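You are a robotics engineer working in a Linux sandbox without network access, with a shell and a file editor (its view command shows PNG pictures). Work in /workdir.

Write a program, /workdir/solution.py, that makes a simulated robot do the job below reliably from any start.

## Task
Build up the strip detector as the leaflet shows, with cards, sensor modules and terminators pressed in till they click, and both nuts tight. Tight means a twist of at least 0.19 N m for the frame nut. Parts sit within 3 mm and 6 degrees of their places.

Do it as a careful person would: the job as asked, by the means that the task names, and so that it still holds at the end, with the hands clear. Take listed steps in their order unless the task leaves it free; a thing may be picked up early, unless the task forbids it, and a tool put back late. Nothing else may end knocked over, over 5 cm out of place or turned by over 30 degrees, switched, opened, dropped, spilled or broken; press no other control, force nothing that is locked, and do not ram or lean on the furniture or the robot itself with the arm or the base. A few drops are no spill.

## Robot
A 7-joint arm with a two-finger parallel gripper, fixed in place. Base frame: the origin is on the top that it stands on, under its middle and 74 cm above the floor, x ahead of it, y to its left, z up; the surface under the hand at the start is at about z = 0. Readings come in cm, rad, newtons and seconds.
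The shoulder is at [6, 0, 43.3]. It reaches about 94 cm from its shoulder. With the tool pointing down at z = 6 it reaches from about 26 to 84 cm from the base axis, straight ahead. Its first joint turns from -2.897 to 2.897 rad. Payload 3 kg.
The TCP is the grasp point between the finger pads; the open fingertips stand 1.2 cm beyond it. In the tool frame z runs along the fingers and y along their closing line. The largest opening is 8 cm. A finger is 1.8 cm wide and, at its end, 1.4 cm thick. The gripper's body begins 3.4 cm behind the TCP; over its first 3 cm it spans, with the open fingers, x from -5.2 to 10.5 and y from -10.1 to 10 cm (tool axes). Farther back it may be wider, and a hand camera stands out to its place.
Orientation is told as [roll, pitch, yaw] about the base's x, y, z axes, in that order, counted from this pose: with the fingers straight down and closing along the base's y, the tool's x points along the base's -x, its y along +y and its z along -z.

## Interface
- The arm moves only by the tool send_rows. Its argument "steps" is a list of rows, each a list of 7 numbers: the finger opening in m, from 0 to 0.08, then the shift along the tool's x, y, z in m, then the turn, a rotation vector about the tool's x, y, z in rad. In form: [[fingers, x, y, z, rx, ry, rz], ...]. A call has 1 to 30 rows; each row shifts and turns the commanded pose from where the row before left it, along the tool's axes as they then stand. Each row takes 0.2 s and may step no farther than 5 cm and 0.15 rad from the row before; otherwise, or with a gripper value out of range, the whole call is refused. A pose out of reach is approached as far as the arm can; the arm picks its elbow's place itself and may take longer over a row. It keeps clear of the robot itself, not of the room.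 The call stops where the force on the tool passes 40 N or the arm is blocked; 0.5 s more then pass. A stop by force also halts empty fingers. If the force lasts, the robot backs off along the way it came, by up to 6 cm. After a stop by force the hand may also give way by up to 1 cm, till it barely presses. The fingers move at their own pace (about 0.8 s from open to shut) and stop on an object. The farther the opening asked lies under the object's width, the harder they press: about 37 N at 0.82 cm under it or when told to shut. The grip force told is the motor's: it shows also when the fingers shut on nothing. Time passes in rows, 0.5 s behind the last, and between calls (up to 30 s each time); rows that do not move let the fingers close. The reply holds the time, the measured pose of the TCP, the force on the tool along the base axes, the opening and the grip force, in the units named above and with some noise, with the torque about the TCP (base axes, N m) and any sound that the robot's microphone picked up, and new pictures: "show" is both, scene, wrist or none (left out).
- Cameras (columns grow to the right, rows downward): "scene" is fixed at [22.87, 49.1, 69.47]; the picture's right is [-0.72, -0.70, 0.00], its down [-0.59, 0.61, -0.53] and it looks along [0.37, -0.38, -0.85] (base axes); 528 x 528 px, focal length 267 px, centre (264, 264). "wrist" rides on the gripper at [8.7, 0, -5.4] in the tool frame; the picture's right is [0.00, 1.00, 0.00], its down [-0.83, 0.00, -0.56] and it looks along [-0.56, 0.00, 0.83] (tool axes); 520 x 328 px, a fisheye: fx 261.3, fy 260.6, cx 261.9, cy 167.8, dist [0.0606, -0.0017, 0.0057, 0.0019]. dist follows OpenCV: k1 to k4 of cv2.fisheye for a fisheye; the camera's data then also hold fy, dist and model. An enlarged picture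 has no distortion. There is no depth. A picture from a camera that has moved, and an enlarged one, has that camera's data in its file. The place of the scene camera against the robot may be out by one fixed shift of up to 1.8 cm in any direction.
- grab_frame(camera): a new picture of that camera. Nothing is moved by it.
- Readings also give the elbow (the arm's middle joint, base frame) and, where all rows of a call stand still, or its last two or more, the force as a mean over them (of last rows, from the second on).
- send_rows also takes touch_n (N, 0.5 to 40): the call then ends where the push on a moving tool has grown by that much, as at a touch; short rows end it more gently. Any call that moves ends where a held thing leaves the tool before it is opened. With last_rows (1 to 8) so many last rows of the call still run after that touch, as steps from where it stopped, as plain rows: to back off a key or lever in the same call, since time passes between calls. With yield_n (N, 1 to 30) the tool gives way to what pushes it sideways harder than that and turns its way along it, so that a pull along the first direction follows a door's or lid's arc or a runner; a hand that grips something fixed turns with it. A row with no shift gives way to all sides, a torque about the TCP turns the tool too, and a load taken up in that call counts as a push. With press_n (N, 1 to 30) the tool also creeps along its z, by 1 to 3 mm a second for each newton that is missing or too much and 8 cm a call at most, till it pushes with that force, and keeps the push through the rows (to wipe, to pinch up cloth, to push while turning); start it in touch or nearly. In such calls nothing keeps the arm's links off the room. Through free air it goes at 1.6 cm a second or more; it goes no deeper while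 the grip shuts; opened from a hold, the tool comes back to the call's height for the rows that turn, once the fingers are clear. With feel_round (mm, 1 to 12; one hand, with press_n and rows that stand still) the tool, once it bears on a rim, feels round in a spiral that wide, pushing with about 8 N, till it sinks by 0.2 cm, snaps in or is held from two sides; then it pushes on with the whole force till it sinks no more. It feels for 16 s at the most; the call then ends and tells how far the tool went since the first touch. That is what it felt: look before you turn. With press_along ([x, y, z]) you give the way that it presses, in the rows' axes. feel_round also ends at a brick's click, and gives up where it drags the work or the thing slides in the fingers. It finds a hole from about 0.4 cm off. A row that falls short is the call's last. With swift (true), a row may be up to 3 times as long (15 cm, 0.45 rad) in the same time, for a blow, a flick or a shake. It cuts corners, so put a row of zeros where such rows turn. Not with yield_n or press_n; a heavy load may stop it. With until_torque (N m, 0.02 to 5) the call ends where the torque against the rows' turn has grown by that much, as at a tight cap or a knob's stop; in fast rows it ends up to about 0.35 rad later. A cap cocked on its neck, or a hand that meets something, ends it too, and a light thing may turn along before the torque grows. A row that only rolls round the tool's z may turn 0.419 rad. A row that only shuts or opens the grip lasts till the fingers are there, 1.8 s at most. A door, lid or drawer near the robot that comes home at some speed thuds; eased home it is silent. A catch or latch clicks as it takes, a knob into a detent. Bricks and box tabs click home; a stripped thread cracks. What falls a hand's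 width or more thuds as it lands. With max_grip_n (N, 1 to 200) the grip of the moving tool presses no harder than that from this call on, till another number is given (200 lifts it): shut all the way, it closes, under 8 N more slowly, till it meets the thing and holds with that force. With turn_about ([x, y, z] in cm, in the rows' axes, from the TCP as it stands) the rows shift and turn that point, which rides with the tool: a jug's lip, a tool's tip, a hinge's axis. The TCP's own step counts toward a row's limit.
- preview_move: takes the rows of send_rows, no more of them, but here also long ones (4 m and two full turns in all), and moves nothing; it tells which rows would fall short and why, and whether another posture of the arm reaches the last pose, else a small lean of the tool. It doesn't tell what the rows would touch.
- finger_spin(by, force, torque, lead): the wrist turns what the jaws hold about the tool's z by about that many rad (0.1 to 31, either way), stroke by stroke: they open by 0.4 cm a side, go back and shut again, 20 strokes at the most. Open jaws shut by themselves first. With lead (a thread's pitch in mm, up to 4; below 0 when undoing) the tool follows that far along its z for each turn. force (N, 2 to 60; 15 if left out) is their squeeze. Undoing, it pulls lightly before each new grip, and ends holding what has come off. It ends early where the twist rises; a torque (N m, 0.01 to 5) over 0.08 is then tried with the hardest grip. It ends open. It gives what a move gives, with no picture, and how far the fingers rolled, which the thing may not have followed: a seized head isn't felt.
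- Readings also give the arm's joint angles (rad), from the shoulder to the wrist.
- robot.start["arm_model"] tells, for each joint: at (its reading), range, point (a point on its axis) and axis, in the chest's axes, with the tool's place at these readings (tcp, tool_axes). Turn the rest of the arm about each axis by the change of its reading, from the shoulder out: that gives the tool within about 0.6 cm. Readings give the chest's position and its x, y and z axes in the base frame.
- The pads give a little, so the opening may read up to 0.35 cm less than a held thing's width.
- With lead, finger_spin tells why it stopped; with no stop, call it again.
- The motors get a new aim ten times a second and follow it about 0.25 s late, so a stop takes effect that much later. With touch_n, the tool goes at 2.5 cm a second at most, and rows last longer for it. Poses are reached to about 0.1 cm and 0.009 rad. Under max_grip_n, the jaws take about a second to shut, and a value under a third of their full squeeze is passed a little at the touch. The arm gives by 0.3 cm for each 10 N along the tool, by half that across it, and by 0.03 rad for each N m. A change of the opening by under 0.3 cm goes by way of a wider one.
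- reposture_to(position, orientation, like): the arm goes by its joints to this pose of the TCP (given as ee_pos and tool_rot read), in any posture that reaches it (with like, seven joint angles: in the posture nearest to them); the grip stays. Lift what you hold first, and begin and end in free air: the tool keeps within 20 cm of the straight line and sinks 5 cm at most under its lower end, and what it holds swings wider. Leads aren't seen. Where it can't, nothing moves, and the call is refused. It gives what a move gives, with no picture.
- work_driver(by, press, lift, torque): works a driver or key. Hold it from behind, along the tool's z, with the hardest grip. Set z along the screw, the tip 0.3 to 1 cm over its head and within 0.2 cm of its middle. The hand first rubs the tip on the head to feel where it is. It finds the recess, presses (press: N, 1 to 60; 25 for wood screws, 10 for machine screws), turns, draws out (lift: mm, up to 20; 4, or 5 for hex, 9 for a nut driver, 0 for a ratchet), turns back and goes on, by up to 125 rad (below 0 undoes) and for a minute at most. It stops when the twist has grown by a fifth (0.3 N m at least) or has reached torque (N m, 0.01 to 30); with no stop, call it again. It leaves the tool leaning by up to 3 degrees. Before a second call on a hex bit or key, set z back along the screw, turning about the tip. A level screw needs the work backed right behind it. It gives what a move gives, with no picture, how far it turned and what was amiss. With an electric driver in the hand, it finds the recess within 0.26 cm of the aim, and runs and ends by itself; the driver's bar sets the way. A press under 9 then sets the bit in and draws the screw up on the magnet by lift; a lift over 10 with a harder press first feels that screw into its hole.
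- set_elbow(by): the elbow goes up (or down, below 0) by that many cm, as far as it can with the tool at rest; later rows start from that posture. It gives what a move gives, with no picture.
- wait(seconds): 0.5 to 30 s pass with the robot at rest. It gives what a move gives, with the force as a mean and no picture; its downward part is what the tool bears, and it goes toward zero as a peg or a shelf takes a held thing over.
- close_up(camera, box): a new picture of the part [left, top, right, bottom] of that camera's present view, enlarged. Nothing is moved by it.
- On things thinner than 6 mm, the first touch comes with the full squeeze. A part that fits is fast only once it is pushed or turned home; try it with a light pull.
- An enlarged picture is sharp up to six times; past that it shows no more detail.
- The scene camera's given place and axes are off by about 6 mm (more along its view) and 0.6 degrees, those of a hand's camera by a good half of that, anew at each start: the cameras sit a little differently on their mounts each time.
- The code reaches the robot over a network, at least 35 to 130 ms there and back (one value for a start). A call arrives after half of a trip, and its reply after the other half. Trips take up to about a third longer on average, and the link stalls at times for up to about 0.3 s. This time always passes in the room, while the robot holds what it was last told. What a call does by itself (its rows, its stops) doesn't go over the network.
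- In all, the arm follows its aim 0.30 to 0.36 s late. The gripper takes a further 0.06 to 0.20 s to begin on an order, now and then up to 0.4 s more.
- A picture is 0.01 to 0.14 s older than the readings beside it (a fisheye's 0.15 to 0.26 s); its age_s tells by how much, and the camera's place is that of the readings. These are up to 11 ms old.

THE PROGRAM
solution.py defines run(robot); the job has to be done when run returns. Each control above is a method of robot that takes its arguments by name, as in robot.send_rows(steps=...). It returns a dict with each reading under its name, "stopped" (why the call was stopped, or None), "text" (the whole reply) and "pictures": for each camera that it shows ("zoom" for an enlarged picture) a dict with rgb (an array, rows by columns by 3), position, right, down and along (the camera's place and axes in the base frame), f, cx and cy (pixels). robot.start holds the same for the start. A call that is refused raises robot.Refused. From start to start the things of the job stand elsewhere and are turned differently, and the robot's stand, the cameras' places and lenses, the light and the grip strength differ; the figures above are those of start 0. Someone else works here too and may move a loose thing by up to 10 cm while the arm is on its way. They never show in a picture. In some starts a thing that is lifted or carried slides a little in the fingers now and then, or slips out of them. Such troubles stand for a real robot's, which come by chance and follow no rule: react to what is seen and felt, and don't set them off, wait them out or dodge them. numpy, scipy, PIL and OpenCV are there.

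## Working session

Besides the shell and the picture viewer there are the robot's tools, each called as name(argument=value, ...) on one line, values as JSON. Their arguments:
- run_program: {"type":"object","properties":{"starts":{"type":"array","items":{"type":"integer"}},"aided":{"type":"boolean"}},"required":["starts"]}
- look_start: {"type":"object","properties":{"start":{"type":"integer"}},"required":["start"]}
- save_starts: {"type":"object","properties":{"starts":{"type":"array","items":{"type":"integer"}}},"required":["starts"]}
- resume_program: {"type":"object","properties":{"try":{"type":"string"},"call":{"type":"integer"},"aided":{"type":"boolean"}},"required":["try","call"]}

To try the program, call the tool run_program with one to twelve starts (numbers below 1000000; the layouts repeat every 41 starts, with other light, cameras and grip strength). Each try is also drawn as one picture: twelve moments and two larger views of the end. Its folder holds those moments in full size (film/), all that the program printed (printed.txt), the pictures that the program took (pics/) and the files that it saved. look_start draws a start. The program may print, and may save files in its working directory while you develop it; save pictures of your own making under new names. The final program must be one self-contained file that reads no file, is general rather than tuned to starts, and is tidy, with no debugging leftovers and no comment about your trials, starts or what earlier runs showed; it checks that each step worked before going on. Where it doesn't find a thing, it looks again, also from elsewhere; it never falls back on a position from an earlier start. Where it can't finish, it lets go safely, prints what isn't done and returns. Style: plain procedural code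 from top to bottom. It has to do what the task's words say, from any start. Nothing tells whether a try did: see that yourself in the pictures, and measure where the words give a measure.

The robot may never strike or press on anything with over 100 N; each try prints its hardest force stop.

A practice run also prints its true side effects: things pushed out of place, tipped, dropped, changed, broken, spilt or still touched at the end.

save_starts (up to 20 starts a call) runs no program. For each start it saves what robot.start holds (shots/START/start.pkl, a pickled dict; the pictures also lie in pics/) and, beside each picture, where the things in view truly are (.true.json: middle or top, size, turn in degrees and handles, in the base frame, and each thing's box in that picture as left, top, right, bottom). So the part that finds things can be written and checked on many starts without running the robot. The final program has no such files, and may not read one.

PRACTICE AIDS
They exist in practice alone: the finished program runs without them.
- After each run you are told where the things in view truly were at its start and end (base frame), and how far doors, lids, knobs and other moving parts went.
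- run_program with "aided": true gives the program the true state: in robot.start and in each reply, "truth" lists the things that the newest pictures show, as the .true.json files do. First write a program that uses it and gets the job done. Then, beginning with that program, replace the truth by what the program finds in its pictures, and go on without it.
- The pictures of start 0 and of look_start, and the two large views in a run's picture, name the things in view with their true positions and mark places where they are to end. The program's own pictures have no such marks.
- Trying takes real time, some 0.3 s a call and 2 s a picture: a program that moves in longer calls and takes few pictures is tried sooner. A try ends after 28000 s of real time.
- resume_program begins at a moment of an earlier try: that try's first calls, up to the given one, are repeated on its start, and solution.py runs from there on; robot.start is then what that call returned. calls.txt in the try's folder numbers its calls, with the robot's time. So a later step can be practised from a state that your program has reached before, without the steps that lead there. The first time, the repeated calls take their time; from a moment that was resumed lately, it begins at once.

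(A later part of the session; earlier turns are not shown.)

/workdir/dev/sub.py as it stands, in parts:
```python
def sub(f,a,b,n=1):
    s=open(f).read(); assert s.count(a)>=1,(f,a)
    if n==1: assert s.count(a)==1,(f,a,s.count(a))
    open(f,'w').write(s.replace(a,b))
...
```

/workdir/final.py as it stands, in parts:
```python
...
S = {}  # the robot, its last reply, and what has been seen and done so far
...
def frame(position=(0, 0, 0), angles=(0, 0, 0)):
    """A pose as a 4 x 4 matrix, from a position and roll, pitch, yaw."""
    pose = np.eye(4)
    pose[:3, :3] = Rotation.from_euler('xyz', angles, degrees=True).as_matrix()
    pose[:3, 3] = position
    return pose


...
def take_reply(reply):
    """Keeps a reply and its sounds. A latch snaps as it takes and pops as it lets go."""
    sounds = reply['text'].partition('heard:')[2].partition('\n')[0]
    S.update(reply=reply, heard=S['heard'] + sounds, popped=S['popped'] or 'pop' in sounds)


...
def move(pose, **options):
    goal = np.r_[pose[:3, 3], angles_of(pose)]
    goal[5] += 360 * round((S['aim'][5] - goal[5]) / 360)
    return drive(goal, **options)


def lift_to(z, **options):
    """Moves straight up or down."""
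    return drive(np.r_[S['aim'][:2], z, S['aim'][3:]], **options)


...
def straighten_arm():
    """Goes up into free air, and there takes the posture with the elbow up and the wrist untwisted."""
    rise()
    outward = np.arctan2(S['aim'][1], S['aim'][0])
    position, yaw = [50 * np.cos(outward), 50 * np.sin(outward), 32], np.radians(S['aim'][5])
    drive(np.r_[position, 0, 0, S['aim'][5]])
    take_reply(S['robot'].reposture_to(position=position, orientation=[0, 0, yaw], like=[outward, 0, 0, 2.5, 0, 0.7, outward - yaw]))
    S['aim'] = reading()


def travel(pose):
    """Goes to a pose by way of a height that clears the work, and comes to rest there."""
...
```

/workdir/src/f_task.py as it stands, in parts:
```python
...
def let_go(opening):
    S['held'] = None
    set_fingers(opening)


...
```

```bash
cd /workdir; cat src/f_task.py
```

```text
# ---------------------------------------------------------------- taking a part

def grasp_of(name, pose):
    """A part's pose, turned the way that the hand will face, and the hand's pose on it.

    The fingers lean to reach very near and very far parts, and for the low places beside the housing's wall."""
    outward, reach = bearing(pose[:, 3]), np.hypot(*pose[:2, 3])
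    if name in ROUND:
        yaw = outward + np.interp(reach, [35, 45, 60, 70], [45, 90, 90, 0])
        lean = 0 if name == 'nut' else -15
    else:
        yaw = facing(yaw_of(pose), outward)
        lean = 22 if reach < 30 else np.interp(reach, [80, 87], [0, -15])
    sine = np.sin(np.radians(lean))
    pose = frame(pose[:3, 3], (0, 0, yaw))
    height = max(PARTS[name]['grip'][0], 1.5 - pose[2, 3])
    return pose, pose @ frame((0.8 * sine, 0, height + 0.75 * abs(sine)), (0, lean, 0))


def pinch(name, grasp, short, least, most):
    """Comes down on a part, or stops a little short at a touch, and shuts the fingers on a width between two limits."""
    S['missed'].append(grasp)
    move(frame((0, 0, 2)) @ grasp, step=0.7)
    if not move(grasp, step=0.5, touch_n=8):
        move(grasp, step=0.2, touch_n=8)
    if hand()[2, 3] > grasp[2, 3] + short:
        raise Missed(f'the fingers met something on the way to the {name}')
    opening = S['fingers']
    set_fingers(0)
    if not least < S['reply']['opening'] < most:
        set_fingers(opening)
        raise Missed(f'the fingers did not get hold of the {name}')


def close_on(name, pose, grasp, width, short=0.35, slack=0.35):
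    """Grips a part across a width, and notes how it sits in the fingers."""
    pinch(name, grasp, short, width - slack, width + slack)
    S['missed'].pop()
    local, held_at = np.linalg.inv(hand()) @ pose, np.array([0, 0, PARTS[name]['hold'][2]])
    turn = -90 if name not in ROUND and abs(local[1, 0]) > 0.7 else 0
    grip = frame(place(local, held_at) * [1, 0, 1], (0, tilt_of(local), 0)) @ frame(-held_at, (0, 0, turn))
    S.update({'held': name, 'grip': grip, 'first grip': grip, 'width': width, 'gripped at': hand()})


def approach(grasp, opening):
    """Brings the open fingers over a grasp, with the arm in a posture that leaves room to move."""
    rise()
    S['fingers'] = opening
    swivel, _, twist, bend = S['reply']['joint angles'][2:6]
    if abs(swivel) > 0.5 or abs(twist) > 0.8 or bend < 0:
        straighten_arm()
    travel(frame((0, 0, 4)) @ grasp)


def let_go(opening):
    S['held'] = None
    set_fingers(opening)


def put_back():
    """Sets the held part, if there is one, down where it was taken from."""
    if S['held']:
        with suppress(Missed):
            travel(frame((0, 0, 3)) @ S['gripped at'])
            move(frame((0, 0, -0.3)) @ S['gripped at'], step=0.2, touch_n=8)
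            let_go(S['width'] + 1.3)


def gaps(grasp, opening, solids):
    """How far each piece of the hand keeps from each solid there."""
    return (max(gap(grasp, shape, *solid), gap(*solid, grasp, shape))
            for shape in finger_shapes(opening) + HAND_BODY for solid in solids)


def is_free(grasp, opening, solids):
    return all(room > -0.1 for room in gaps(grasp, opening, solids))


def times_missed(grasp):
    """How often a grasp at about this place, closing about this way, has been tried in vain."""
    return sum(np.linalg.norm((grasp - other)[:3, 3]) < 1 and abs(grasp[:3, 1] @ other[:3, 1]) > 0.9 for other in S['missed'])


def stands_ready(name, pose):
    """Whether a part stands upright in its holder, on a board or on the table, with room for the usual grasp."""
    on_its_foot = pose[2, 2] > 0.99 and min(abs(pose[2, 3] - foot) for foot in (PARTS[name]['rest'], BOARD, 0)) < 0.3
    grasp = grasp_of(name, pose)[1]
    return on_its_foot and is_free(grasp, PARTS[name]['grip'][1], known_things()) and not times_missed(grasp)


def grasp_on_stray(name, pose):
    """The free grasp, if any, that does most to set a part upright: the hand's pose, the part's width, the opening.

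    Only over the free table before the housing is there room for the hand to lean far."""
    *widths, height = PARTS[name]['hold']
    point, floor = place(pose, (0, 0, height)), min(BOARD, lowest(PARTS[name], pose))
    easy, roomy, ways = easy_attitude(point), np.linalg.norm(point - S['free table'][:3, 3]) < 7, []
    for turn, lean, rolled, back in itertools.product(range(0, 360, 10 if name in ROUND else 90),
                                                      (0, 10, -10, 20, -20, 35, 52), (0, 1), (0.6, 0.9)):
        line = (pose @ frame(angles=(0, 0, turn)))[:3, 1]
        slope, yaw, width = np.degrees(np.arcsin(line[2])), bearing(line) % 360 - 90, widths[turn % 180 == 0]
        askew = abs(yaw - yaw_of(S['free table']) + 90) * (lean > 20)
        if abs(slope) < (8 if name in ROUND else 40) and -80 < yaw < 170 and width < 7 and askew < 40 and (roomy or lean <= 20):
            grasp = frame(point, (slope * rolled, 0, yaw)) @ frame(angles=(0, lean, 0)) @ frame((0, 0, back))
            too_low = max(0, floor - 0.15 - place(grasp, np.vstack(finger_shapes(width + 1)))[:, 2].min())
            grasp[2, 3] += too_low
            tilt = abs(tilt_of(np.linalg.inv(grasp) @ pose))
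            quarters = round(tilt / 90)
            cost = (270 * quarters + np.interp(abs(tilt - 90 * quarters), [12, 38, 45], [0, 39, 120]) + 2.5 * abs(slope) * (1 - rolled)
                    + np.degrees(np.arccos(min(1, grasp[:3, 2] @ easy[:3, 2]))) + 0.1 * abs(yaw - yaw_of(easy) - 45)
                    + askew + 60 * (back + too_low) + 40 * (width != widths[1]))
            ways += [] if too_low > 0.75 or times_missed(grasp) else [(cost, grasp, width)]
    solids = [*known_things(), *bulk(name, pose), (np.eye(4), block(50, 20, 300, 300, -9, floor - 0.2))]
    for room in (1.2, 0.6):
        for _, grasp, width in sorted(ways, key=lambda way: way[0]):
            if is_free(grasp, width + room, solids):
                return grasp, width, width + room
    return None


def grasp_anywhere(name, pose):
    """The grasp across any bit of a hemmed-in part that leaves the hand most room, and the opening for it."""
    points = place(pose, np.vstack([np.linspace(corners[:, None], corners, 13).reshape(-1, 3) for corners in shapes_of(PARTS[name])]))
    square, ways = cv2.minAreaRect(points[:, :2].astype(np.float32))[2], []
    solids = [solid for solid in known_things() if gap(*solid, np.eye(4), points) < 12]
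    for quarter, askew, lean, share in itertools.product(range(4), (0, -15, 15), (0, -20, 20), (0.1, 0.3, 0.5, 0.7, 0.9)):
        level = frame(angles=(0, 0, square + 90 * quarter + askew))
        local = points @ level[:3, :3]
        along = local[:, 0].min() + share * np.ptp(local[:, 0])
        between = local[np.abs(local[:, 0] - along) < 1]
        tips = max(local[:, 2].min(), between[:, 2].min() - 0.3, between[:, 2].max() - 2) + abs(lean) / 60
        across = between[between[:, 2] > tips - 0.8, 1]
        opening = np.ptp(across) + 0.7
        grasp = level @ frame((along, across.min() + np.ptp(across) / 2, tips), (0, lean, 0)) @ frame((0, 0, 1.2))
        across_a_corner = askew and np.ptp(local[:, 1]) > 8
        if opening < 8 and -80 < yaw_of(level) < 170 and not across_a_corner:
            cost = (abs(share - 0.5) + (abs(askew) + abs(lean)) / 60 + opening / 10 + times_missed(grasp)
                    - 3 * min([0.3, *gaps(grasp, opening, solids)]))
            ways.append((cost, grasp, opening))
    return min(ways, key=lambda way: way[0])[1:]


def set_down(name, attitude):
    """Lowers the gripped part onto the free table with the hand at an attitude, and lets go. Gives where it is."""
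    pose = S['free table'] @ frame(angles=attitude)
    height = -lowest(PARTS[name], pose @ S['grip'])
    travel(raised(pose, height + 2.5))
    move(raised(pose, height - 1), step=0.15, touch_n=3)
    S['last place'][name] = place(hand() @ S['grip'], middle_of(PARTS[name]))
    let_go(min(8, S['reply']['opening'] + 1.5))
    lift_to(S['aim'][2] + 3, step=1.0)
    return S['last place'][name]


def set_down_turned(name):
    """Sets the held part down as near to upright as the hand can lean.

    A long part that hangs on edge is leant so that it tips over with its top up. Another part
    that stays on its side is laid with its top away from the housing, if the lean allows."""
    if name in LONG:
        along, _, up = S['grip'][:3, :3].T
        roll, lean = np.degrees([np.arcsin(up[1]), np.arctan(along[2] / along[0])])
        return set_down(name, (np.clip(roll, -25, 25), np.clip(lean, -25, 35), 0))
    tilt = tilt_of(S['grip'])
    aim = 90 * round(tilt / 90) or np.copysign(90, tilt) * ('card' in name and held_by_ends())
    lean = np.clip(aim - tilt, -35, 45)
    return set_down(name, (0, lean, -90 if (lean if abs(lean) > 15 else aim) > 0 else 90))


def carry_clear(name, pose):
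    """Lifts a hemmed-in part out, however it comes to hang in the fingers, and lays it on the free table."""
    grasp, opening = grasp_anywhere(name, pose)
    approach(grasp, opening)
    pinch(name, grasp, 1.5, 0.12, opening)
    S['grip'] = np.linalg.inv(hand()) @ pose
    lift_to(S['aim'][2] + 3, step=0.5)
    return set_down_turned(name) if name in LONG else set_down(name, (0, S['aim'][4], 0))


def draw_off(name, pose):
    """Draws a long part away from what it lies against. Gives where it is then.

    The shut fingertips go behind its raised rim or, where it lies flat, press on its outer one."""
    outward = pose[:2, 2] + 0.005 * (S['free table'] - pose)[:2, 3]
    side = np.sign(outward @ pose[:2, 1])
    inward = (0, 0, bearing(-side * pose[:2, 1]))
    if pose[2, 2] > 0.95:
        start = frame(place(pose, (0, 3 * side, corners_of(PARTS[name])[:, 2].max())) + [0, 0, 0.7], inward)
        manner = {'press_n': 6}
    else:
        behind = [raised(frame(place(pose, (u, -2.9 * side, 0)), inward) @ frame((1.2, 0, 0)), 3.6) for u in np.arange(-6, 6.1, 0.5)]
        start = max(behind, key=lambda spot: min(0.3, *gaps(spot, 0, known_things())) - 0.02 * np.hypot(*(spot - pose)[:2, 3]))
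        manner = {'touch_n': 10}
    approach(start, 0)
    move(start, step=0.3, touch_n=4)
    move(hand() @ frame((-6, 0, 0)), step=0.3, **manner)
    S['aim'] = reading()
    return place(raised(frame(pose[:3, 3], inward), 1), (-4.5, 0, 0))


def retrieve(name):
    """Finds a stray part and turns it over till it stands ready; gives its pose then.

    A card does not stand by itself: it stays in the hand once that can bring it upright."""
    pose = find_stray(name)
    for attempt in range(8):
        S['last place'][name] = place(pose, middle_of(PARTS[name]))
        if stands_ready(name, pose):
            return pose
        slides = name in LONG and pose[2, 2] > 0.7 and lowest(PARTS[name], pose) < BOARD / 2
        way = None if slides and pose[2, 2] < 0.95 and attempt < 3 else grasp_on_stray(name, pose)
        if way:
            grasp, width, opening = way
            approach(grasp, opening)
            close_on(name, pose, grasp, width, short=1.3, slack=0.6)
            lift_to(S['aim'][2] + 3, step=0.5)
            tilt = tilt_of(S['grip'])
            if 'card' in name and (25 < tilt < 47 if held_by_ends() else abs(tilt) < 15):
                return pose
            point = set_down_turned(name)
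        elif slides:
            point = draw_off(name, pose)
        else:
            point = carry_clear(name, pose)
        pose, quality = locate(name, point)
        if quality < 0.75:
            break
    raise Missed(f'the {name} did not come to stand upright')


def pick(name):
    """Takes a loose part of a kind after a close look at it: a stray one first, else the nearest."""
    stray = len(S['seen'][name]) < S['needed'][name]
    S['seen'][name].sort(key=lambda pose: np.hypot(*pose[:2, 3]))
    pose = retrieve(name) if stray else S['seen'][name].pop(0)
    S['last place'][name] = place(pose, middle_of(PARTS[name]))
    if not S['held']:
        pose, grasp = grasp_of(name, pose)
        approach(grasp, PARTS[name]['grip'][1])
        close_on(name, *grasp_of(name, measure_loose(name, pose, 0.6 if stray else 0.78)), PARTS[name]['hold'][1])
        lift_to(S['aim'][2] + 2, step=0.5)


# ---------------------------------------------------------------- putting it in

def target_of(name, at):
    """The pose that the held part is to be let go in, for a place (u, v) on the housing."""
    base = S['housing'] @ dict(S['built'])['cold plate'] if name == 'sensor module' else S['housing']
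    yaw = yaw_of(base) + 90 if name in ROUND else facing(yaw_of(base), bearing(base[:, 3]))
    home = PARTS[name]['way'][2] + 0.75 * held_by_ends()
    return frame((*place(base, (*at, 0))[:2], home), (0, 0, yaw)) @ frame((-LONG_BIAS * (name in LONG), 0, 0))


def look_at_place(name, at):
    """Carries the part to where the camera sees the housing, and measures the housing."""
    for quality in (0.68, 0.55, 0.45):
        over = frame(S['housing'][:3, 1] * (-15 if name in LONG else 0)) @ target_of(name, at) @ np.linalg.inv(S['grip'])
        travel(frame((*over[:2, 3], 15), angles_of(over).clip([-5, -15, -180], 180)))
        if measure_housing(quality):
            return
        if name in LONG:
            put_back()
        find_housing()
        if not S['held']:
            pick(name)
    raise Failed('the housing could not be measured')


def lower(target, foot, **options):
    """Brings the held part's foot over a target to a height, without turning it. Gives the height it got to."""
    goal = np.r_[target[:2, 3], foot] - hand()[:3, :3] @ S['grip'][:3, 3]
    drive(np.r_[goal, S['aim'][3:]], **options)
    return (hand() @ S['grip'])[2, 3]


def push_in(name, target):
    """Pushes the held part down in its place. Tells whether it got home."""
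    home, push = target[2, 3], PARTS[name]['forces'][1]
    if name in LATCHING:
        for force in (push, push + 10):
            if not clicked():
                lower(target, home - 1.5, step=0.2, touch_n=force)
        if not clicked():
            measure_held()
        return clicked() or (hand() @ S['grip'])[2, 3] < home + 0.12
    beyond = 0 if 'card' in name else 0.8
    return abs(lower(target, home - beyond, step=0.1 if name in LONG else 0.2, touch_n=push) - home) < 0.3


def insert(name, at):
    """Feels the held part into its place and pushes it down. Where it is blocked, tries a little aside."""
    entry, inside, _ = PARTS[name]['way']
    for attempt, aside in enumerate([(0, 0), (0, 0), (1, 0), (-1, 0), (0, 0), (0, 1), (0, -1), (0, 0), (2, 0), (-2, 0)]):
        if not any(aside) and attempt != 1:
            look_at_place(name, at)
        target = target_of(name, at) @ frame((0.07 * aside[1], 0.12 * aside[0], 0) if held_by_ends() else (0.07 * aside[0], 0.07 * aside[1], 0))
        hover = raised(target, entry + 1) @ np.linalg.inv(S['grip'])
        if S['aim'][2] > 14.5:
            travel(hover)
        else:
            move(hover, step=1.0, hold=2)
        measure_held()
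        move(raised(target, entry + 0.5) @ np.linalg.inv(S['grip']), step=0.3)
        lower(target, entry + 0.3, step=0.1)
        force = PARTS[name]['forces'][0] + attempt / 2
        if name in LONG:
            foot = lower(target, inside - 0.15, step=0.025, sway=0.13 + attempt / 100, touch_n=force)
        else:
            foot = lower(target, inside - 0.03 * force - 0.05, step=0.1, touch_n=force)
        if (foot < inside + (0.6 if name in LONG else 0.05) or clicked()) and push_in(name, target):
            return target
        lift_to(S['aim'][2] + entry + 0.8 - (hand() @ S['grip'])[2, 3], step=0.5)
    raise Missed(f'the {name} would not go into its place')


def press_home(name, seat):
    """Presses with the shut fingertips on a built-in part's top till it clicks or yields no more."""
    if 'card' in name:
        seat = frame((0, 0.88 * seat[1, 3], 0.9), (0, 0, 90))
    top = seat[2, 3] + corners_of(PARTS[name])[:, 2].max()
    press = raised(S['housing'] @ seat, top + 1.2)
    lift_to(max(S['aim'][2], top + 6.5))
    S['fingers'], S['heard'] = 0, ''
    move(raised(press, S['aim'][2]))
    move(frame((0, 0, 1.8)) @ press, step=1.0)
    for force in (8, 16, 24):
        move(frame((0, 0, -1)) @ press, step=0.2, touch_n=force)
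        if clicked():
            break
    down = abs(hand()[2, 3] - press[2, 3]) < 0.25
    lift_to(top + 6.5)
    if not down:
        raise Failed(f'the {name} could not be pressed home')


def turn_nut(twist):
    """Turns the nut on with the hardest grip, the fingertips just clear of the frame. Tells whether the twist rose that high."""
    S['fingers'] = opening = PARTS['nut']['grip'][1]
    for height in (1.45, 1.7, 2.0):
        grasp = np.r_[S['aim'][:2], NUT_DOWN + height, 0, 0, yaw_of(S['housing']) + 90]
        drive(grasp, step=1.0, hold=2)
        set_fingers(0)
        if abs(S['reply']['opening'] - S['width']) < 0.25:
            break
        set_fingers(opening)
    else:
        raise Missed('the nut came off its stud')
    met = not drive(grasp - [0, 0, 0, 0, 0, 60], turn=3, until_torque=twist)
    set_fingers(opening)
    drive(grasp + [0, 0, 0.3, 0, 0, 0])
    return met


def tighten():
    """Spins the held nut down its stud till it seats, then turns it as tight as the fingers can. Gives its pose."""
    S['held'] = None
    for _ in range(6):
        take_reply(S['robot'].finger_spin(by=31, lead=1, torque=TWISTS[0]))
        S['aim'] = reading()
        if turn_nut(SEATED) and any(turn_nut(twist) for twist in TWISTS):
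            return hand()
    raise Failed('a nut did not get tight')


def is_in_place(name, pose):
    """Looks from above whether a part sits in its place."""
    solids = in_the_way(S['housing']) + [(S['housing'], corners) for corners in HOUSING['solids']]
    for height in (4, 2):
        lift_to(S['aim'][2] + height, step=1.0, hold=2)
        seen, quality = fit(picture(place(pose, corners_of(PARTS[name]))), PARTS[name], pose, [0.3, 0.3, 0, 0, 0, 0], solids,
                            [0.3, 0.3, 0.1, 0, 0, 0 if name in ROUND else 2])
        if quality > 0.45 and np.linalg.norm((seen - pose)[:3, 3]) < 0.4:
            return True
    return False


def build_in(name, at):
    """Takes a part and builds it in at a place (u, v) on the housing."""
    pick(name)
    S['heard'] = ''
    pose = insert(name, at)
    S['last place'][name] = place(pose, middle_of(PARTS[name]))
    if name == 'nut':
        pose = tighten()
    else:
        let_go(S['width'] + 0.9 if 'card' in name else PARTS[name]['grip'][1])
    pose = raised(pose, 0.8 if 'card' in name else {'nut': NUT_DOWN, 'cold plate': 5.4}.get(name, pose[2, 3]))
    if 'card' not in name and not is_in_place(name, pose):
        raise (Failed if name == 'nut' or name in LATCHING else Missed)(f'the {name} is not in its place')
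    S['built'].append((name, np.linalg.inv(S['housing']) @ pose))
    if S['popped'] or 'card' in name or name in LATCHING and not clicked():
        doubtful, S['popped'] = S['built'] if S['popped'] else S['built'][-1:], False
        for other, seat in doubtful:
            if other in LATCHING or 'card' in other and 'card' in name:
                press_home(other, seat)
    S['needed'][name] -= 1


def build_with_retries(name, at):
    S['missed'].clear()
    for attempts_left in range(9, -1, -1):
        try:
            return build_in(name, at)
        except Missed as trouble:
            if not attempts_left:
                raise
            print(f'Trying again: {trouble}.')
            put_back()


# ---------------------------------------------------------------- the job

def get_ready():
    """Finds the things, and how the camera sits. Gives the slot of each card's colour."""
    lift_to(HIGH)
    fingers = view_of_fingers()
    set_fingers(8.0)
    survey({'housing': 1, **S['needed']})
    if S['seen']['housing']:
        S['housing'] = S['seen']['housing'][0]
    else:
        find_housing()
    views = views_of_housing()
    S['housing'] = calibrate([fingers, *views], S['housing'])
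    S['free table'] = S['housing'] @ frame((0, -18, 0))
    S['slip'] = S['free table'][:2, 3]
    return slots_by_colour(views)


def places_in_order(slots):
    """The leaflet's steps: each part with its place (u, v) on the housing."""
    pockets = sorted(POCKETS, key=lambda at: -np.hypot(*place(S['housing'], (*at, 0))[:2]))
    return [*[(colour + ' card', (0, v)) for colour, v in slots.items()], ('cold plate', (0, 0)),
            *[('sensor module', at) for at in pockets], ('window frame', (0, 0)), *[('nut', at) for at in STUDS],
            ('drying capsule', WELL), *[('terminator', at) for at in PLUGS]]


def run(robot):
    S.update(robot=robot, reply=robot.start, lens=robot.start['pictures']['wrist'], mount=np.zeros(6), fingers=8.0,
             held=None, heard='', popped=False, seen={}, built=[], missed=[],
             needed={**dict.fromkeys(PARTS, 1), 'sensor module': len(POCKETS), 'nut': len(STUDS), 'terminator': len(PLUGS)})
    S['last place'] = {}
    S['eye'] = np.linalg.inv(hand()) @ camera_of(S['lens'])
    S['aim'] = reading()
    try:
        for name, at in places_in_order(get_ready()):
            build_with_retries(name, at)
        print('The strip detector is built up.')
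    except (Failed, robot.Refused) as trouble:
        print(f'Stopped: {trouble}.')
        print('Not built in:', ', '.join(f'{number} {name}' for name, number in S['needed'].items() if number))
    with suppress(Failed, robot.Refused):
        put_back()
        rise()
        straighten_arm()
```

```bash
cd /workdir; cp -r src src_v6d; python3 - <<'E'
exec(open('dev/sub.py').read())
sub(F,'''    """Sets the held part, if there is one, down where it was taken from."""
    if S['held']:
        with suppress(Missed):
            travel(frame((0, 0, 3)) @ S['gripped at'])
            move(frame((0, 0, -0.3)) @ S['gripped at'], step=0.2, touch_n=8)
            let_go(S['width'] + 1.3)
''','''    """Sets the held part, if there is one, down where it was taken from, or as near to there as the arm gets."""
    if S['held']:
        with suppress(Failed):
            travel(frame((0, 0, 3)) @ S['gripped at'])
    if S['held']:
        with suppress(Missed):
            lift_to(S['gripped at'][2, 3] - 0.3, step=0.2, touch_n=8)
            let_go(S['width'] + 1.3)
''')
sub(D,'''    take_reply(S['robot'].reposture_to(position=position, orientation=[0, 0, yaw], like=[outward, 0, 0, 2.5, 0, 0.7, outward - yaw]))
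''','''    with suppress(S['robot'].Refused):
        take_reply(S['robot'].reposture_to(position=position, orientation=[0, 0, yaw],
                                           like=[outward, 0, 0, 2.5, 0, 0.7, outward - yaw]))
''')
E
sh dev/mk.sh; cat src/b_models.py src/e_look.py
```

```text
1324 final.py

# ---------------------------------------------------------------- the things
# A thing's own frame has u along its length, v across it and z up from its foot. The hand's frame
# has its origin at the TCP, u pointing away from the camera, v along the closing line and z up.

BOARD = 1.2  # height of the boards that the parts wait on
SEATED = 0.17  # N m, the twist that tells a nut on the frame from one that still runs free
TWISTS = (0.3, 0.3, 0.27, 0.25, 0.25, 0.22, 0.22, 0.2, 0.2)  # N m, to ask of one turn after another: a weak grip slips early
NUT_DOWN = 7.8  # height of a tight nut's foot
LONG_BIAS = 0.06  # how much nearer to the camera a long part in the hand looks than it is
SLOTS = [1.6, 0.0, -1.6]
STUDS = [(-8.42, 0), (8.42, 0)]
PLUGS = [(-7.2, -6), (-2.8, -6), (1.6, -6)]
WELL = (6.6, -6)
POCKETS = [(2.1 * k - 5.25, 0) for k in range(6)]
HEXAGON = np.array([(0.75 * np.sin(t), 0.75 * np.cos(t), z) for t in np.arange(6) * np.pi / 3 for z in (2.2, 2.5)])
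ROLLING = [0], range(0, 181, 18), range(0, 360, 20)  # rolls, pitches and yaws
LEANING = range(-75, 76, 15), range(-18, 19, 6), range(0, 180, 6)
HANDLE = np.r_[block(0, 0, 2.98, 0.78, 3.1, 4.3), block(0, 0, 2.8, 0.6, 3.0, 4.4)]

# outlines: convex shapes and the colour inside them    solids: what can hide its own outlines
# patch: colour, height, lengths and widths of its look from above    rest: where its foot lies on its board
# grip: height of the TCP, opening to come with    hold: its widths along u and v, and the height they are at
# way: height of its foot where it meets its place, where it has entered, and where the fingers let go
# forces (N): to feel for its place, to put it in
# blots: the colours that give it away however it lies, and their size in pixels    attitudes: how it may lie
HOUSING = {
    'outlines': [*[(block(u, v, 0.8, 0.8, 5.43, 5.43), 'any') for u in (-6.7, 6.7) for v in SLOTS],
                 (block(0, 0, 12.3, 5.0, 5.4, 5.4), 'any'), (block(0, 0, 20, 6.6, 5.4, 5.4, 0.3), 'any'),
                 (block(0, -5.65, 20, 4.7, 2.2, 2.2, 0.3), 'any'), (drum(*WELL, 1.68, 2.15, 2.15), 'dark'),
                 *[(HEXAGON + [u, v, 0], 'any') for u, v in PLUGS]],
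    'solids': [*[block(0, v, 20, 0.8, 0, 5.4) for v in (-2.9, 2.9)], block(0, -5.65, 20, 4.7, 0, 2.15), block(0, 3.9, 20, 1.2, 0, 4.8),
               *[block(u, 0, 3.85, 6.6, 0, 5.4) for u in (-8.075, 8.075)],
               *[drum(*at, 0.6, 5.4, 8.9) for at in STUDS], *[drum(*at, 0.8, 2.5, 3.6) for at in PLUGS]],
    'patch': ('green', 3.5, (18.5, 26), (9, 17)), 'patch at': -1.75}
COVERED_HOUSING = {**HOUSING, 'patch': ('green', 2.2, (17, 25), (3.5, 9.5)), 'patch at': -5.25}

PARTS = {
    **{colour + ' card': {
        'outlines': [(block(0, 0, 12.2, 0.2, 0.65, 3.0), colour), (HANDLE, colour)],
        'solids': [block(0, 0, 12.2, 0.2, 0.65, 3.0), HANDLE, block(0, 0, 10, 0.2, 0, 0.65)],
        'patch': (colour, 2.6, (10.5, 15), (0.5, 5.5)), 'rest': 0.3, 'grip': (4.6, 2.4), 'hold': (2.95, 0.72, 4.1),
        'way': (4.75, 4.25, 2.25), 'forces': (5, 8), 'blots': ([colour], 7),
        'attitudes': (range(0, 180, 15), range(-60, 61, 10), range(0, 360, 10))} for colour in ('red', 'blue', 'green')},
    'cold plate': {
        'outlines': [(block(0, 0, 19.4, 5.8, 0.8, 0.8, 0.3), 'any'),
                     *[(drum(*at, 0.8, 0.8, 0.8), 'any') for at in STUDS],
                     *[(block(*at, 1.0, 2.6, 0.8, 0.8), 'any') for at in POCKETS]],
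        'solids': [block(0, 0, 19.4, 5.8, 0, 0.8)],
        'patch': ('light', 0.8, (17.5, 22), (5, 7.5)), 'rest': 1.9, 'grip': (1.08, 7.2), 'hold': (19.4, 5.78, 0.48),
        'way': (8.9, 5.85, 5.52), 'forces': (14, 6), 'blots': (['light', 'dark'], 3), 'attitudes': LEANING},
    'sensor module': {
        'outlines': [(block(0, 0, 1.85, 3.0, 1.64, 1.64), 'blue'), (block(0, 0, 1.96, 3.97, 0.51, 1.6), 'any'),
                     *[(block(0, v, 1.7, 0.25, 1.62, 1.62), 'amber') for v in (-1.75, 1.75)],
                     (block(0, 0, 0.85, 2.4, 0.03, 0.5), 'dark')],
        'solids': [block(0, 0, 1.96, 3.97, 0.51, 1.6)],
        'patch': ('blue', 1.6, (2.4, 3.7), (1.3, 2.4)), 'rest': 0.75, 'grip': (1.85, 5.2), 'hold': (1.92, 3.9, 1.15),
        'way': (6.22, 6.0, 5.75), 'forces': (10, 16), 'blots': (['dark', 'light', 'blue'], 2.5),
        'attitudes': (range(-90, 91, 30), range(0, 360, 20), range(0, 180, 15))},
    'window frame': {
        'outlines': [(block(0, 0, 19.4, 5.8, 0, 1.6, 0.3), 'amber'), (block(0, 0, 13.2, 4.4, 1.6, 1.6), 'any'),
                     *[(drum(*at, 0.7, 1.6, 1.6), 'any') for at in STUDS]],
        'solids': [block(0, 0, 19.4, 5.8, 0, 1.6)],
        'patch': ('amber', 1.0, (17.5, 23), (5, 8.5)), 'rest': 1.2, 'grip': (1.5, 7.2), 'hold': (19.4, 5.76, 0.9),
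        'way': (8.9, 6.55, 6.2), 'forces': (14, 8), 'blots': (['amber'], 10), 'attitudes': LEANING},
    'nut': {
        'outlines': [(drum(0, 0, 2.43, 0.65, 1.62), 'red'), (drum(0, 0, 0.66, 1.61, 1.61), 'any'),
                     (drum(0, 0, 1.4, 0, 0), 'any'), (drum(0, 0, 0.66, 0, 0), 'any')],
        'solids': [drum(0, 0, 1.7, 0, 1.6)],
        'patch': ('red', 1.2, (2.1, 4), (2.0, 3.3)), 'rest': 1.2, 'grip': (1.7, 3.8), 'hold': (2.4, 2.4, 1.2),
        'way': (8.9, 8.5, 8.25), 'forces': (7, 5), 'blots': (['red'], 4), 'attitudes': ROLLING},
    'drying capsule': {
        'outlines': [(drum(0, 0, 1.59, 3.25, 4.0), 'any'), (drum(0, 0, 1.6, 0.15, 3.25), 'amber')],
        'solids': [drum(0, 0, 1.3, 3.25, 4.0)],
        'patch': ('light', 3.8, (1.3, 2.8), (1.2, 2.2)), 'rest': 0.3, 'grip': (3.8, 3.2), 'hold': (1.48, 1.48, 2.4),
        'way': (2.2, 1.8, 0.6), 'forces': (5, 6), 'blots': (['amber', 'light'], 3), 'attitudes': ROLLING},
    'terminator': {
        'outlines': [(np.r_[drum(0, 0, 1.31, 1.27, 2.59), drum(0, 0, 0.95, 2.7, 2.7)], 'yellow'),
                     (drum(0, 0, 1.5, 0.04, 1.18), 'any')],
        'solids': [drum(0, 0, 1.2, 1.2, 2.45)],
        'patch': ('yellow', 2.0, (1.0, 3.3), (0.9, 2.0)), 'rest': 1.2, 'grip': (2.5, 3.0), 'hold': (1.2, 1.2, 1.9),
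        'way': (3.6, 3.15, 2.55), 'forces': (8, 12), 'blots': (['yellow'], 2.5), 'attitudes': ROLLING}}
ROUND = ('nut', 'drying capsule', 'terminator')
LONG = ('cold plate', 'window frame')
LATCHING = ('sensor module', 'terminator')
HAND_BODY = [block(0, 0, 6.4, 20.2, 3.4, 12), block(-2.65, 0, 15.7, 9, 4.5, 12)]


def finger_shapes(opening):
    return [shape for side in (-1, 1) for shape in (
        block(0, side * (opening / 2 + 0.72), 2.0, 1.56, -1.15, 1.0),
        block(0, side * (opening / 2 + 1.3), 2.2, 2.7, 0.6, 2.2),
        block(0, side * (opening / 2 + 2.2), 2.6, 4.4, 2.0, 4.0))]


def finger_model(opening):
    """The light and the dark stripe on the side of each fingertip that faces the camera."""
    return {'solids': [], 'outlines': [(block(-0.9, side * (opening / 2 + out), 0, width, -0.88, 0.65), shade)
                                       for side in (-1, 1) for out, width, shade in ((1.15, 0.48, 'light'), (0.46, 0.9, 'dark'))]}


def corners_of(model):
    return np.vstack([corners for corners, _ in model['outlines']])


def middle_of(model):
    return (corners_of(model).min(0) + corners_of(model).max(0)) / 2


def length_of(model):
    return np.ptp(corners_of(model), axis=0).max()


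def shapes_of(model):
    return [corners for corners, _ in model['outlines']] + model['solids']


def lowest(model, pose):
    return place(pose, np.vstack(shapes_of(model)))[:, 2].min()


def bulk(name, pose):
    """A part as solids that hide what lies behind it."""
    return [(pose, corners) for corners, _ in PARTS[name]['outlines'][:2]] + [(pose, PARTS[name]['solids'][0])]



# ---------------------------------------------------------------- looking

STATIONS = [frame((x, y, HIGH), (0, 15, yaw)) for x, y, yaw in [
    (55, 31, 120), (40, 9, 110), (62, 38, 135), (50, 0, 90), (45, 35, 45), (66, 14, 90)]]
GROUND = [(np.eye(4), block(50, 20, 300, 300, -1, BOARD))]


def picture(points=None, margin=1.0):
    """A picture from the wrist camera; with points, one enlarged to show them with a margin."""
    if points is None:
        pic = S['robot'].grab_frame(camera='wrist')['pictures']['wrist']
    else:
        camera = nudged(hand() @ S['eye'], S['mount'])
        pixels, size = project(S['lens'], points, camera), np.array(S['lens']['rgb'].shape[1::-1])
        low, high = np.clip([pixels.min(0), pixels.max(0)], 0, size)
        extra = margin * S['lens']['f'] / np.linalg.norm(points.mean(0) - camera[:3, 3])
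        half = int(np.clip((high - low).max() / 2 + extra, 43, size[1] / 2))
        middle = np.clip((low + high) / 2, half, size - half).astype(int)
        pic = S['robot'].close_up(camera='wrist', box=np.r_[middle - half, middle + half].tolist())['pictures']['zoom']
    return {**pic, 'hand': hand(), 'fingers': [(hand(), shape) for shape in finger_shapes(S['reply']['opening'])]}


def in_the_way(housing, but=None):
    """The held part and the parts built into the housing, as solids."""
    poses = [(name, housing @ pose) for name, pose in S['built'] if pose is not but]
    if S['held']:
        poses.append((S['held'], hand() @ S['grip']))
    return [solid for name, pose in poses for solid in bulk(name, pose)]


def known_things():
    """The housing and all parts whose places are known, as solids."""
    loose = [solid for name in PARTS for pose in S['seen'][name] for solid in bulk(name, pose)]
    return [(S['housing'], corners) for corners in HOUSING['solids']] + in_the_way(S['housing']) + loose


def housing_model():
    """The housing as it looks now. Under the cold plate only its ledge shows green, and the plate's outline counts too."""
    plate = dict(S['built']).get('cold plate')
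    if plate is None:
        return HOUSING
    return {**COVERED_HOUSING, 'outlines': [*HOUSING['outlines'], (place(plate, PARTS['cold plate']['outlines'][0][0]), 'any')]}


def viewpoint(point, yaw, lean, distance, forward):
    """The hand's pose that has a point at a distance from the camera, some degrees toward the fingers."""
    ray = distance * np.array([np.sin(np.radians(forward)), 0, -np.cos(np.radians(forward))])
    return frame(point, (0, lean, yaw)) @ frame(-S['eye'][:3, 3] - ray)


def confirm_housing(spot):
    """The housing's pose, if a closer look shows it at a spot, either way round."""
    model = housing_model()
    seeds = [frame((*spot[:2], 0), (0, 0, spot[2] + turn)) @ frame((0, -model['patch at'], 0)) for turn in (0, 180)]
    pic = picture(np.vstack([place(seed, corners_of(model)) for seed in seeds]), 3)
    fits = []
    for seed in seeds:
        rough, _ = fit(pic, model, seed, [2.5, 2.5, 0, 0, 0, 7], in_the_way(seed))
        fits.append(fit(pic, model, rough, [0.4, 0.4, 0, 0, 0, 1], in_the_way(rough), [1, 1, 1, 1, 1, 2]))
    pose, quality = max(fits, key=lambda found: found[1])
    return frame((*pose[:2, 3], 0), (0, 0, yaw_of(pose))) if quality > 0.6 else None


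def confirm_part(name, spot):
    """A loose part's pose, if a closer look shows it at a spot."""
    part = PARTS[name]
    yaw = bearing(spot[:2] - (hand() @ S['eye'])[:2, 3]) if name in ROUND else spot[2] + 90 * (name == 'sensor module')
    seed = frame((*spot[:2], part['rest']), (0, 0, yaw))
    if any(built == name and np.hypot(*(S['housing'] @ pose - seed)[:2, 3]) < 4 for built, pose in S['built']):
        return None
    turn = 0 if name in ROUND else 6
    pic = picture(place(seed, corners_of(part)), 2)
    pose, quality = fit(pic, part, seed, [1, 1, 0, 0, 0, turn], GROUND, [1, 1, 0.05, 3 * ('card' in name), 0, turn])
    return pose if quality > 0.6 else None


def survey(wanted):
    """Looks over the table from one place after another till the wanted things (name: number) are found.

    A thing counts when two places show its colour at the same spot, which the leaflet's pictures
    don't, and when its outlines fit there."""
    earlier = {name: [] for name in wanted}
    S['seen'].update({name: [] for name in wanted})
    for station in STATIONS:
        missing = [name for name in wanted if len(S['seen'][name]) < wanted[name]]
        if not missing:
            return
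        travel(station)
        pic = picture()
        for name in missing:
            model, seen = PARTS.get(name, housing_model()), S['seen'][name]
            spots = patches(pic, model['patch'], model.get('rest', 0))
            near = 1.2 + 0.06 * model['patch'][2][0]
            support = [max([other[3] + spot[3] for other in earlier[name] if np.hypot(*(other - spot)[:2]) < near],
                           default=0) for spot in spots]
            for k in np.argsort(support)[::-1][:wanted[name] + 3]:
                new = all(np.hypot(*(pose[:2, 3] - spots[k][:2])) > 1.5 for pose in seen)
                if support[k] and new and len(seen) < wanted[name]:
                    pose = confirm_part(name, spots[k]) if name in PARTS else confirm_housing(spots[k])
                    seen += [] if pose is None else [pose]
            earlier[name] += spots


def find_housing():
    survey({'housing': 1})
    if not S['seen']['housing']:
        raise Failed('the housing was not found')
    S['housing'] = S['seen']['housing'][0]


def locate(name, point):
    """Looks from three sides for a part that lies any way up near a point. Gives its pose and how well it fits."""
    reach, pics = 1.5 + 0.35 * length_of(PARTS[name]), []
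    rise()
    S['fingers'] = 8.0
    for turn in (-30, 40, 110):
        with suppress(Failed):
            travel(easy_attitude(point) @ viewpoint((0, 0, 0), turn, 0, 26, 28))
        pics.append(picture(point[None], reach + length_of(PARTS[name]) / 2))
    return find_any_way_up(pics, PARTS[name], point, reach, known_things())


def find_stray(name):
    """The pose of a part that has fallen or been moved.

    Its last place, the place of the last slip and blots of its colours tell where to look.
    A long part that falls on the housing's ledge slides down before it."""
    pics = []
    rise()
    S['fingers'] = 8.0
    for station in STATIONS:
        travel(station)
        pics.append(picture())
    colours, size = PARTS[name]['blots']
    spots = np.vstack([blots(pics, colour, size) for colour in colours])
    covers = [(pose, np.array([corners.min(0) - 0.5, corners.max(0) + 0.5])) for pose, corners in known_things()]
    u, v, _ = place(np.linalg.inv(S['housing']), spots[:, :3]).T
    spots = spots[(v < 9 + 0.18 * np.abs(u)) & (np.hypot(*spots.T[:2]) > 22) & ~hidden(spots[:, :3], place(S['housing'], (0, 0, 200)), covers)]
    last = S['last place'].get(name)
    if last is not None:
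        spots[:, 3] /= 1 + np.linalg.norm(spots[:, :3] - last, axis=1) / 30
        if name in LONG:
            spots = np.vstack([spots, [*S['slip'], 2, 0.7], [*last, 0.6], [*place(S['housing'], (0, -12, 1)), 0.5]])
        else:
            spots = np.vstack([spots, [*last, 0.1], [*S['slip'], 2, 0.01 * length_of(PARTS[name])]])
    points, tried, best = list(spots[np.argsort(spots[:, 3]), :3]), [], (None, 0.7)
    while points and best[1] < 0.83 and len(tried) < 8:
        point = points.pop()
        if all(np.linalg.norm(point - other) > 2 for other in tried):
            tried.append(point)
            pose, quality = locate(name, point)
            best = max(best, (pose, quality), key=lambda found: found[1])
            if name in LONG and quality > 0.45:
                points.append(place(pose, middle_of(PARTS[name])))
    if best[0] is None:
        survey({name: S['needed'][name]})
        raise Missed(f'the {name} was not found')
    return best[0]


def view_of_fingers():
    """Finds roughly how the camera sits from a view of the fingertips, and gives that view."""
    set_fingers(4.0)
    for station in STATIONS:
        travel(station)
        model = finger_model(S['reply']['opening'])
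        pic = {**picture(place(hand(), corners_of(model))), 'fingers': []}
        pose, quality = fit(pic, model, hand(), [1.2, 1.2, 1.2, 0, 0, 0], spread=[2, 2, 2, 0.5, 0.5, 0.5])
        if quality > 0.55:
            calibrate([(pic, model, pose)], np.eye(4))
            return pic, model, fit(pic, model, hand(), [0] * 6, spread=[2, 2, 2, 0.5, 0.5, 0.5])[0]
    raise Failed('the fingers could not be made out in the pictures')


def views_of_housing():
    """Views of the empty housing from four sides, all with the housing in one place."""
    for _ in range(3):
        views = []
        for turn, lean, distance, forward in [(90, 20, 22, 20), (150, 0, 19, 22), (80, -10, 17, 34), (-10, 0, 17, 22)]:
            travel(viewpoint(place(S['housing'], (0, 0, 5.4)), yaw_of(S['housing']) + turn, lean, distance, forward))
            pic = picture(place(S['housing'], corners_of(HOUSING)))
            pose, quality = fit(pic, HOUSING, S['housing'], [0.7, 0.7, 0, 0, 0, 1.5], spread=[1, 1, 1, 1, 1, 2])
            if quality < 0.7:
                break
            views.append((pic, HOUSING, pose))
        else:
            return views
        find_housing()
    raise Failed('the housing could not be measured')


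def slots_by_colour(views):
    """Which slot is marked with each card's colour."""
    slots = {}
    for colour in ('red', 'blue', 'green'):
        levels = [[tint(cv2.getRectSubPix(pic['rgb'], (5, 5), tuple(project(pic, place(pose, (u, v, 5.43))))), colour).mean()
                   for v in SLOTS] for pic, _, pose in views for u in (-6.7, 6.7)]
        slots[colour] = SLOTS[np.median(levels, axis=0).argmax()]
    if len(set(slots.values())) < 3:
        raise Failed('the colour marks of the slots could not be read')
    return slots


def measure_housing(needed):
    """Measures anew where the housing stands, and the cold plate on it. Tells whether they were seen."""
    pic = picture(place(S['housing'], corners_of(HOUSING)))
    pose, quality = fit(pic, housing_model(), S['housing'], [0.7, 0.7, 0, 0, 0, 2.5], in_the_way(S['housing']), [1, 1, 0, 0, 0, 3])
    if quality < needed:
        return False
    S['housing'] = pose
    if S['held'] == 'sensor module':
        plate = dict(S['built'])['cold plate']
        pose, quality = fit(pic, PARTS['cold plate'], pose @ plate, [0.2, 0.2, 0, 0, 0, 1], in_the_way(pose, plate), [1, 1, 0, 0, 0, 2])
        plate[:] = np.linalg.inv(S['housing']) @ pose
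    return quality >= needed - 0.08


def measure_loose(name, pose, needed):
    """A loose part's pose from close by, whether it stands in its holder, on a board or on the table."""
    part, turn = PARTS[name], 0 if name in ROUND else 3
    pic = picture(place(pose, corners_of(part)))
    fits = []
    for foot in {part['rest'], BOARD, 0}:
        step = abs(foot - pose[2, 3])
        found, quality = fit(pic, part, raised(pose, foot), [0.8 + step / 2, 0.8 + step / 2, 0, 0, 0, turn], GROUND if foot else (),
                             [1, 1, 0.015, 3 * ('card' in name), 0, turn])
        fits.append((found, quality - 0.06 * (step > 0.3)))
    pose, quality = max(fits, key=lambda found: found[1])
    if quality < needed:
        raise Missed(f'the {name} was no longer in its place')
    return pose


def held_by_ends():
    return abs(S['grip'][1, 0]) > 0.7


def measure_held():
    """Measures how the part sits in the fingers; it may have slid or tipped since it was gripped."""
    name = S['held']
    if name in ROUND or name == 'sensor module':
        reach, spread = np.array([[0.2, 0.1, 0.7, 0, 0, 0], [0.04, 0.3, 0.5, 0.3, 0.7, name not in ROUND]])
    else:
        reach, spread = np.array([[0.2, 0.1, 0.7, 0, 5, 0], [0.5, 0.3, 0.5, 0.5, 5, 1]])
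    order = [1, 0, 2, 4, 3, 5] if held_by_ends() else range(6)
    seed = hand() @ S['first grip']
    pose, quality = fit(picture(place(seed, corners_of(PARTS[name]))), PARTS[name], seed, reach[order], (), spread[order])
    if quality > 0.5:
        S['grip'] = np.linalg.inv(hand()) @ pose
```

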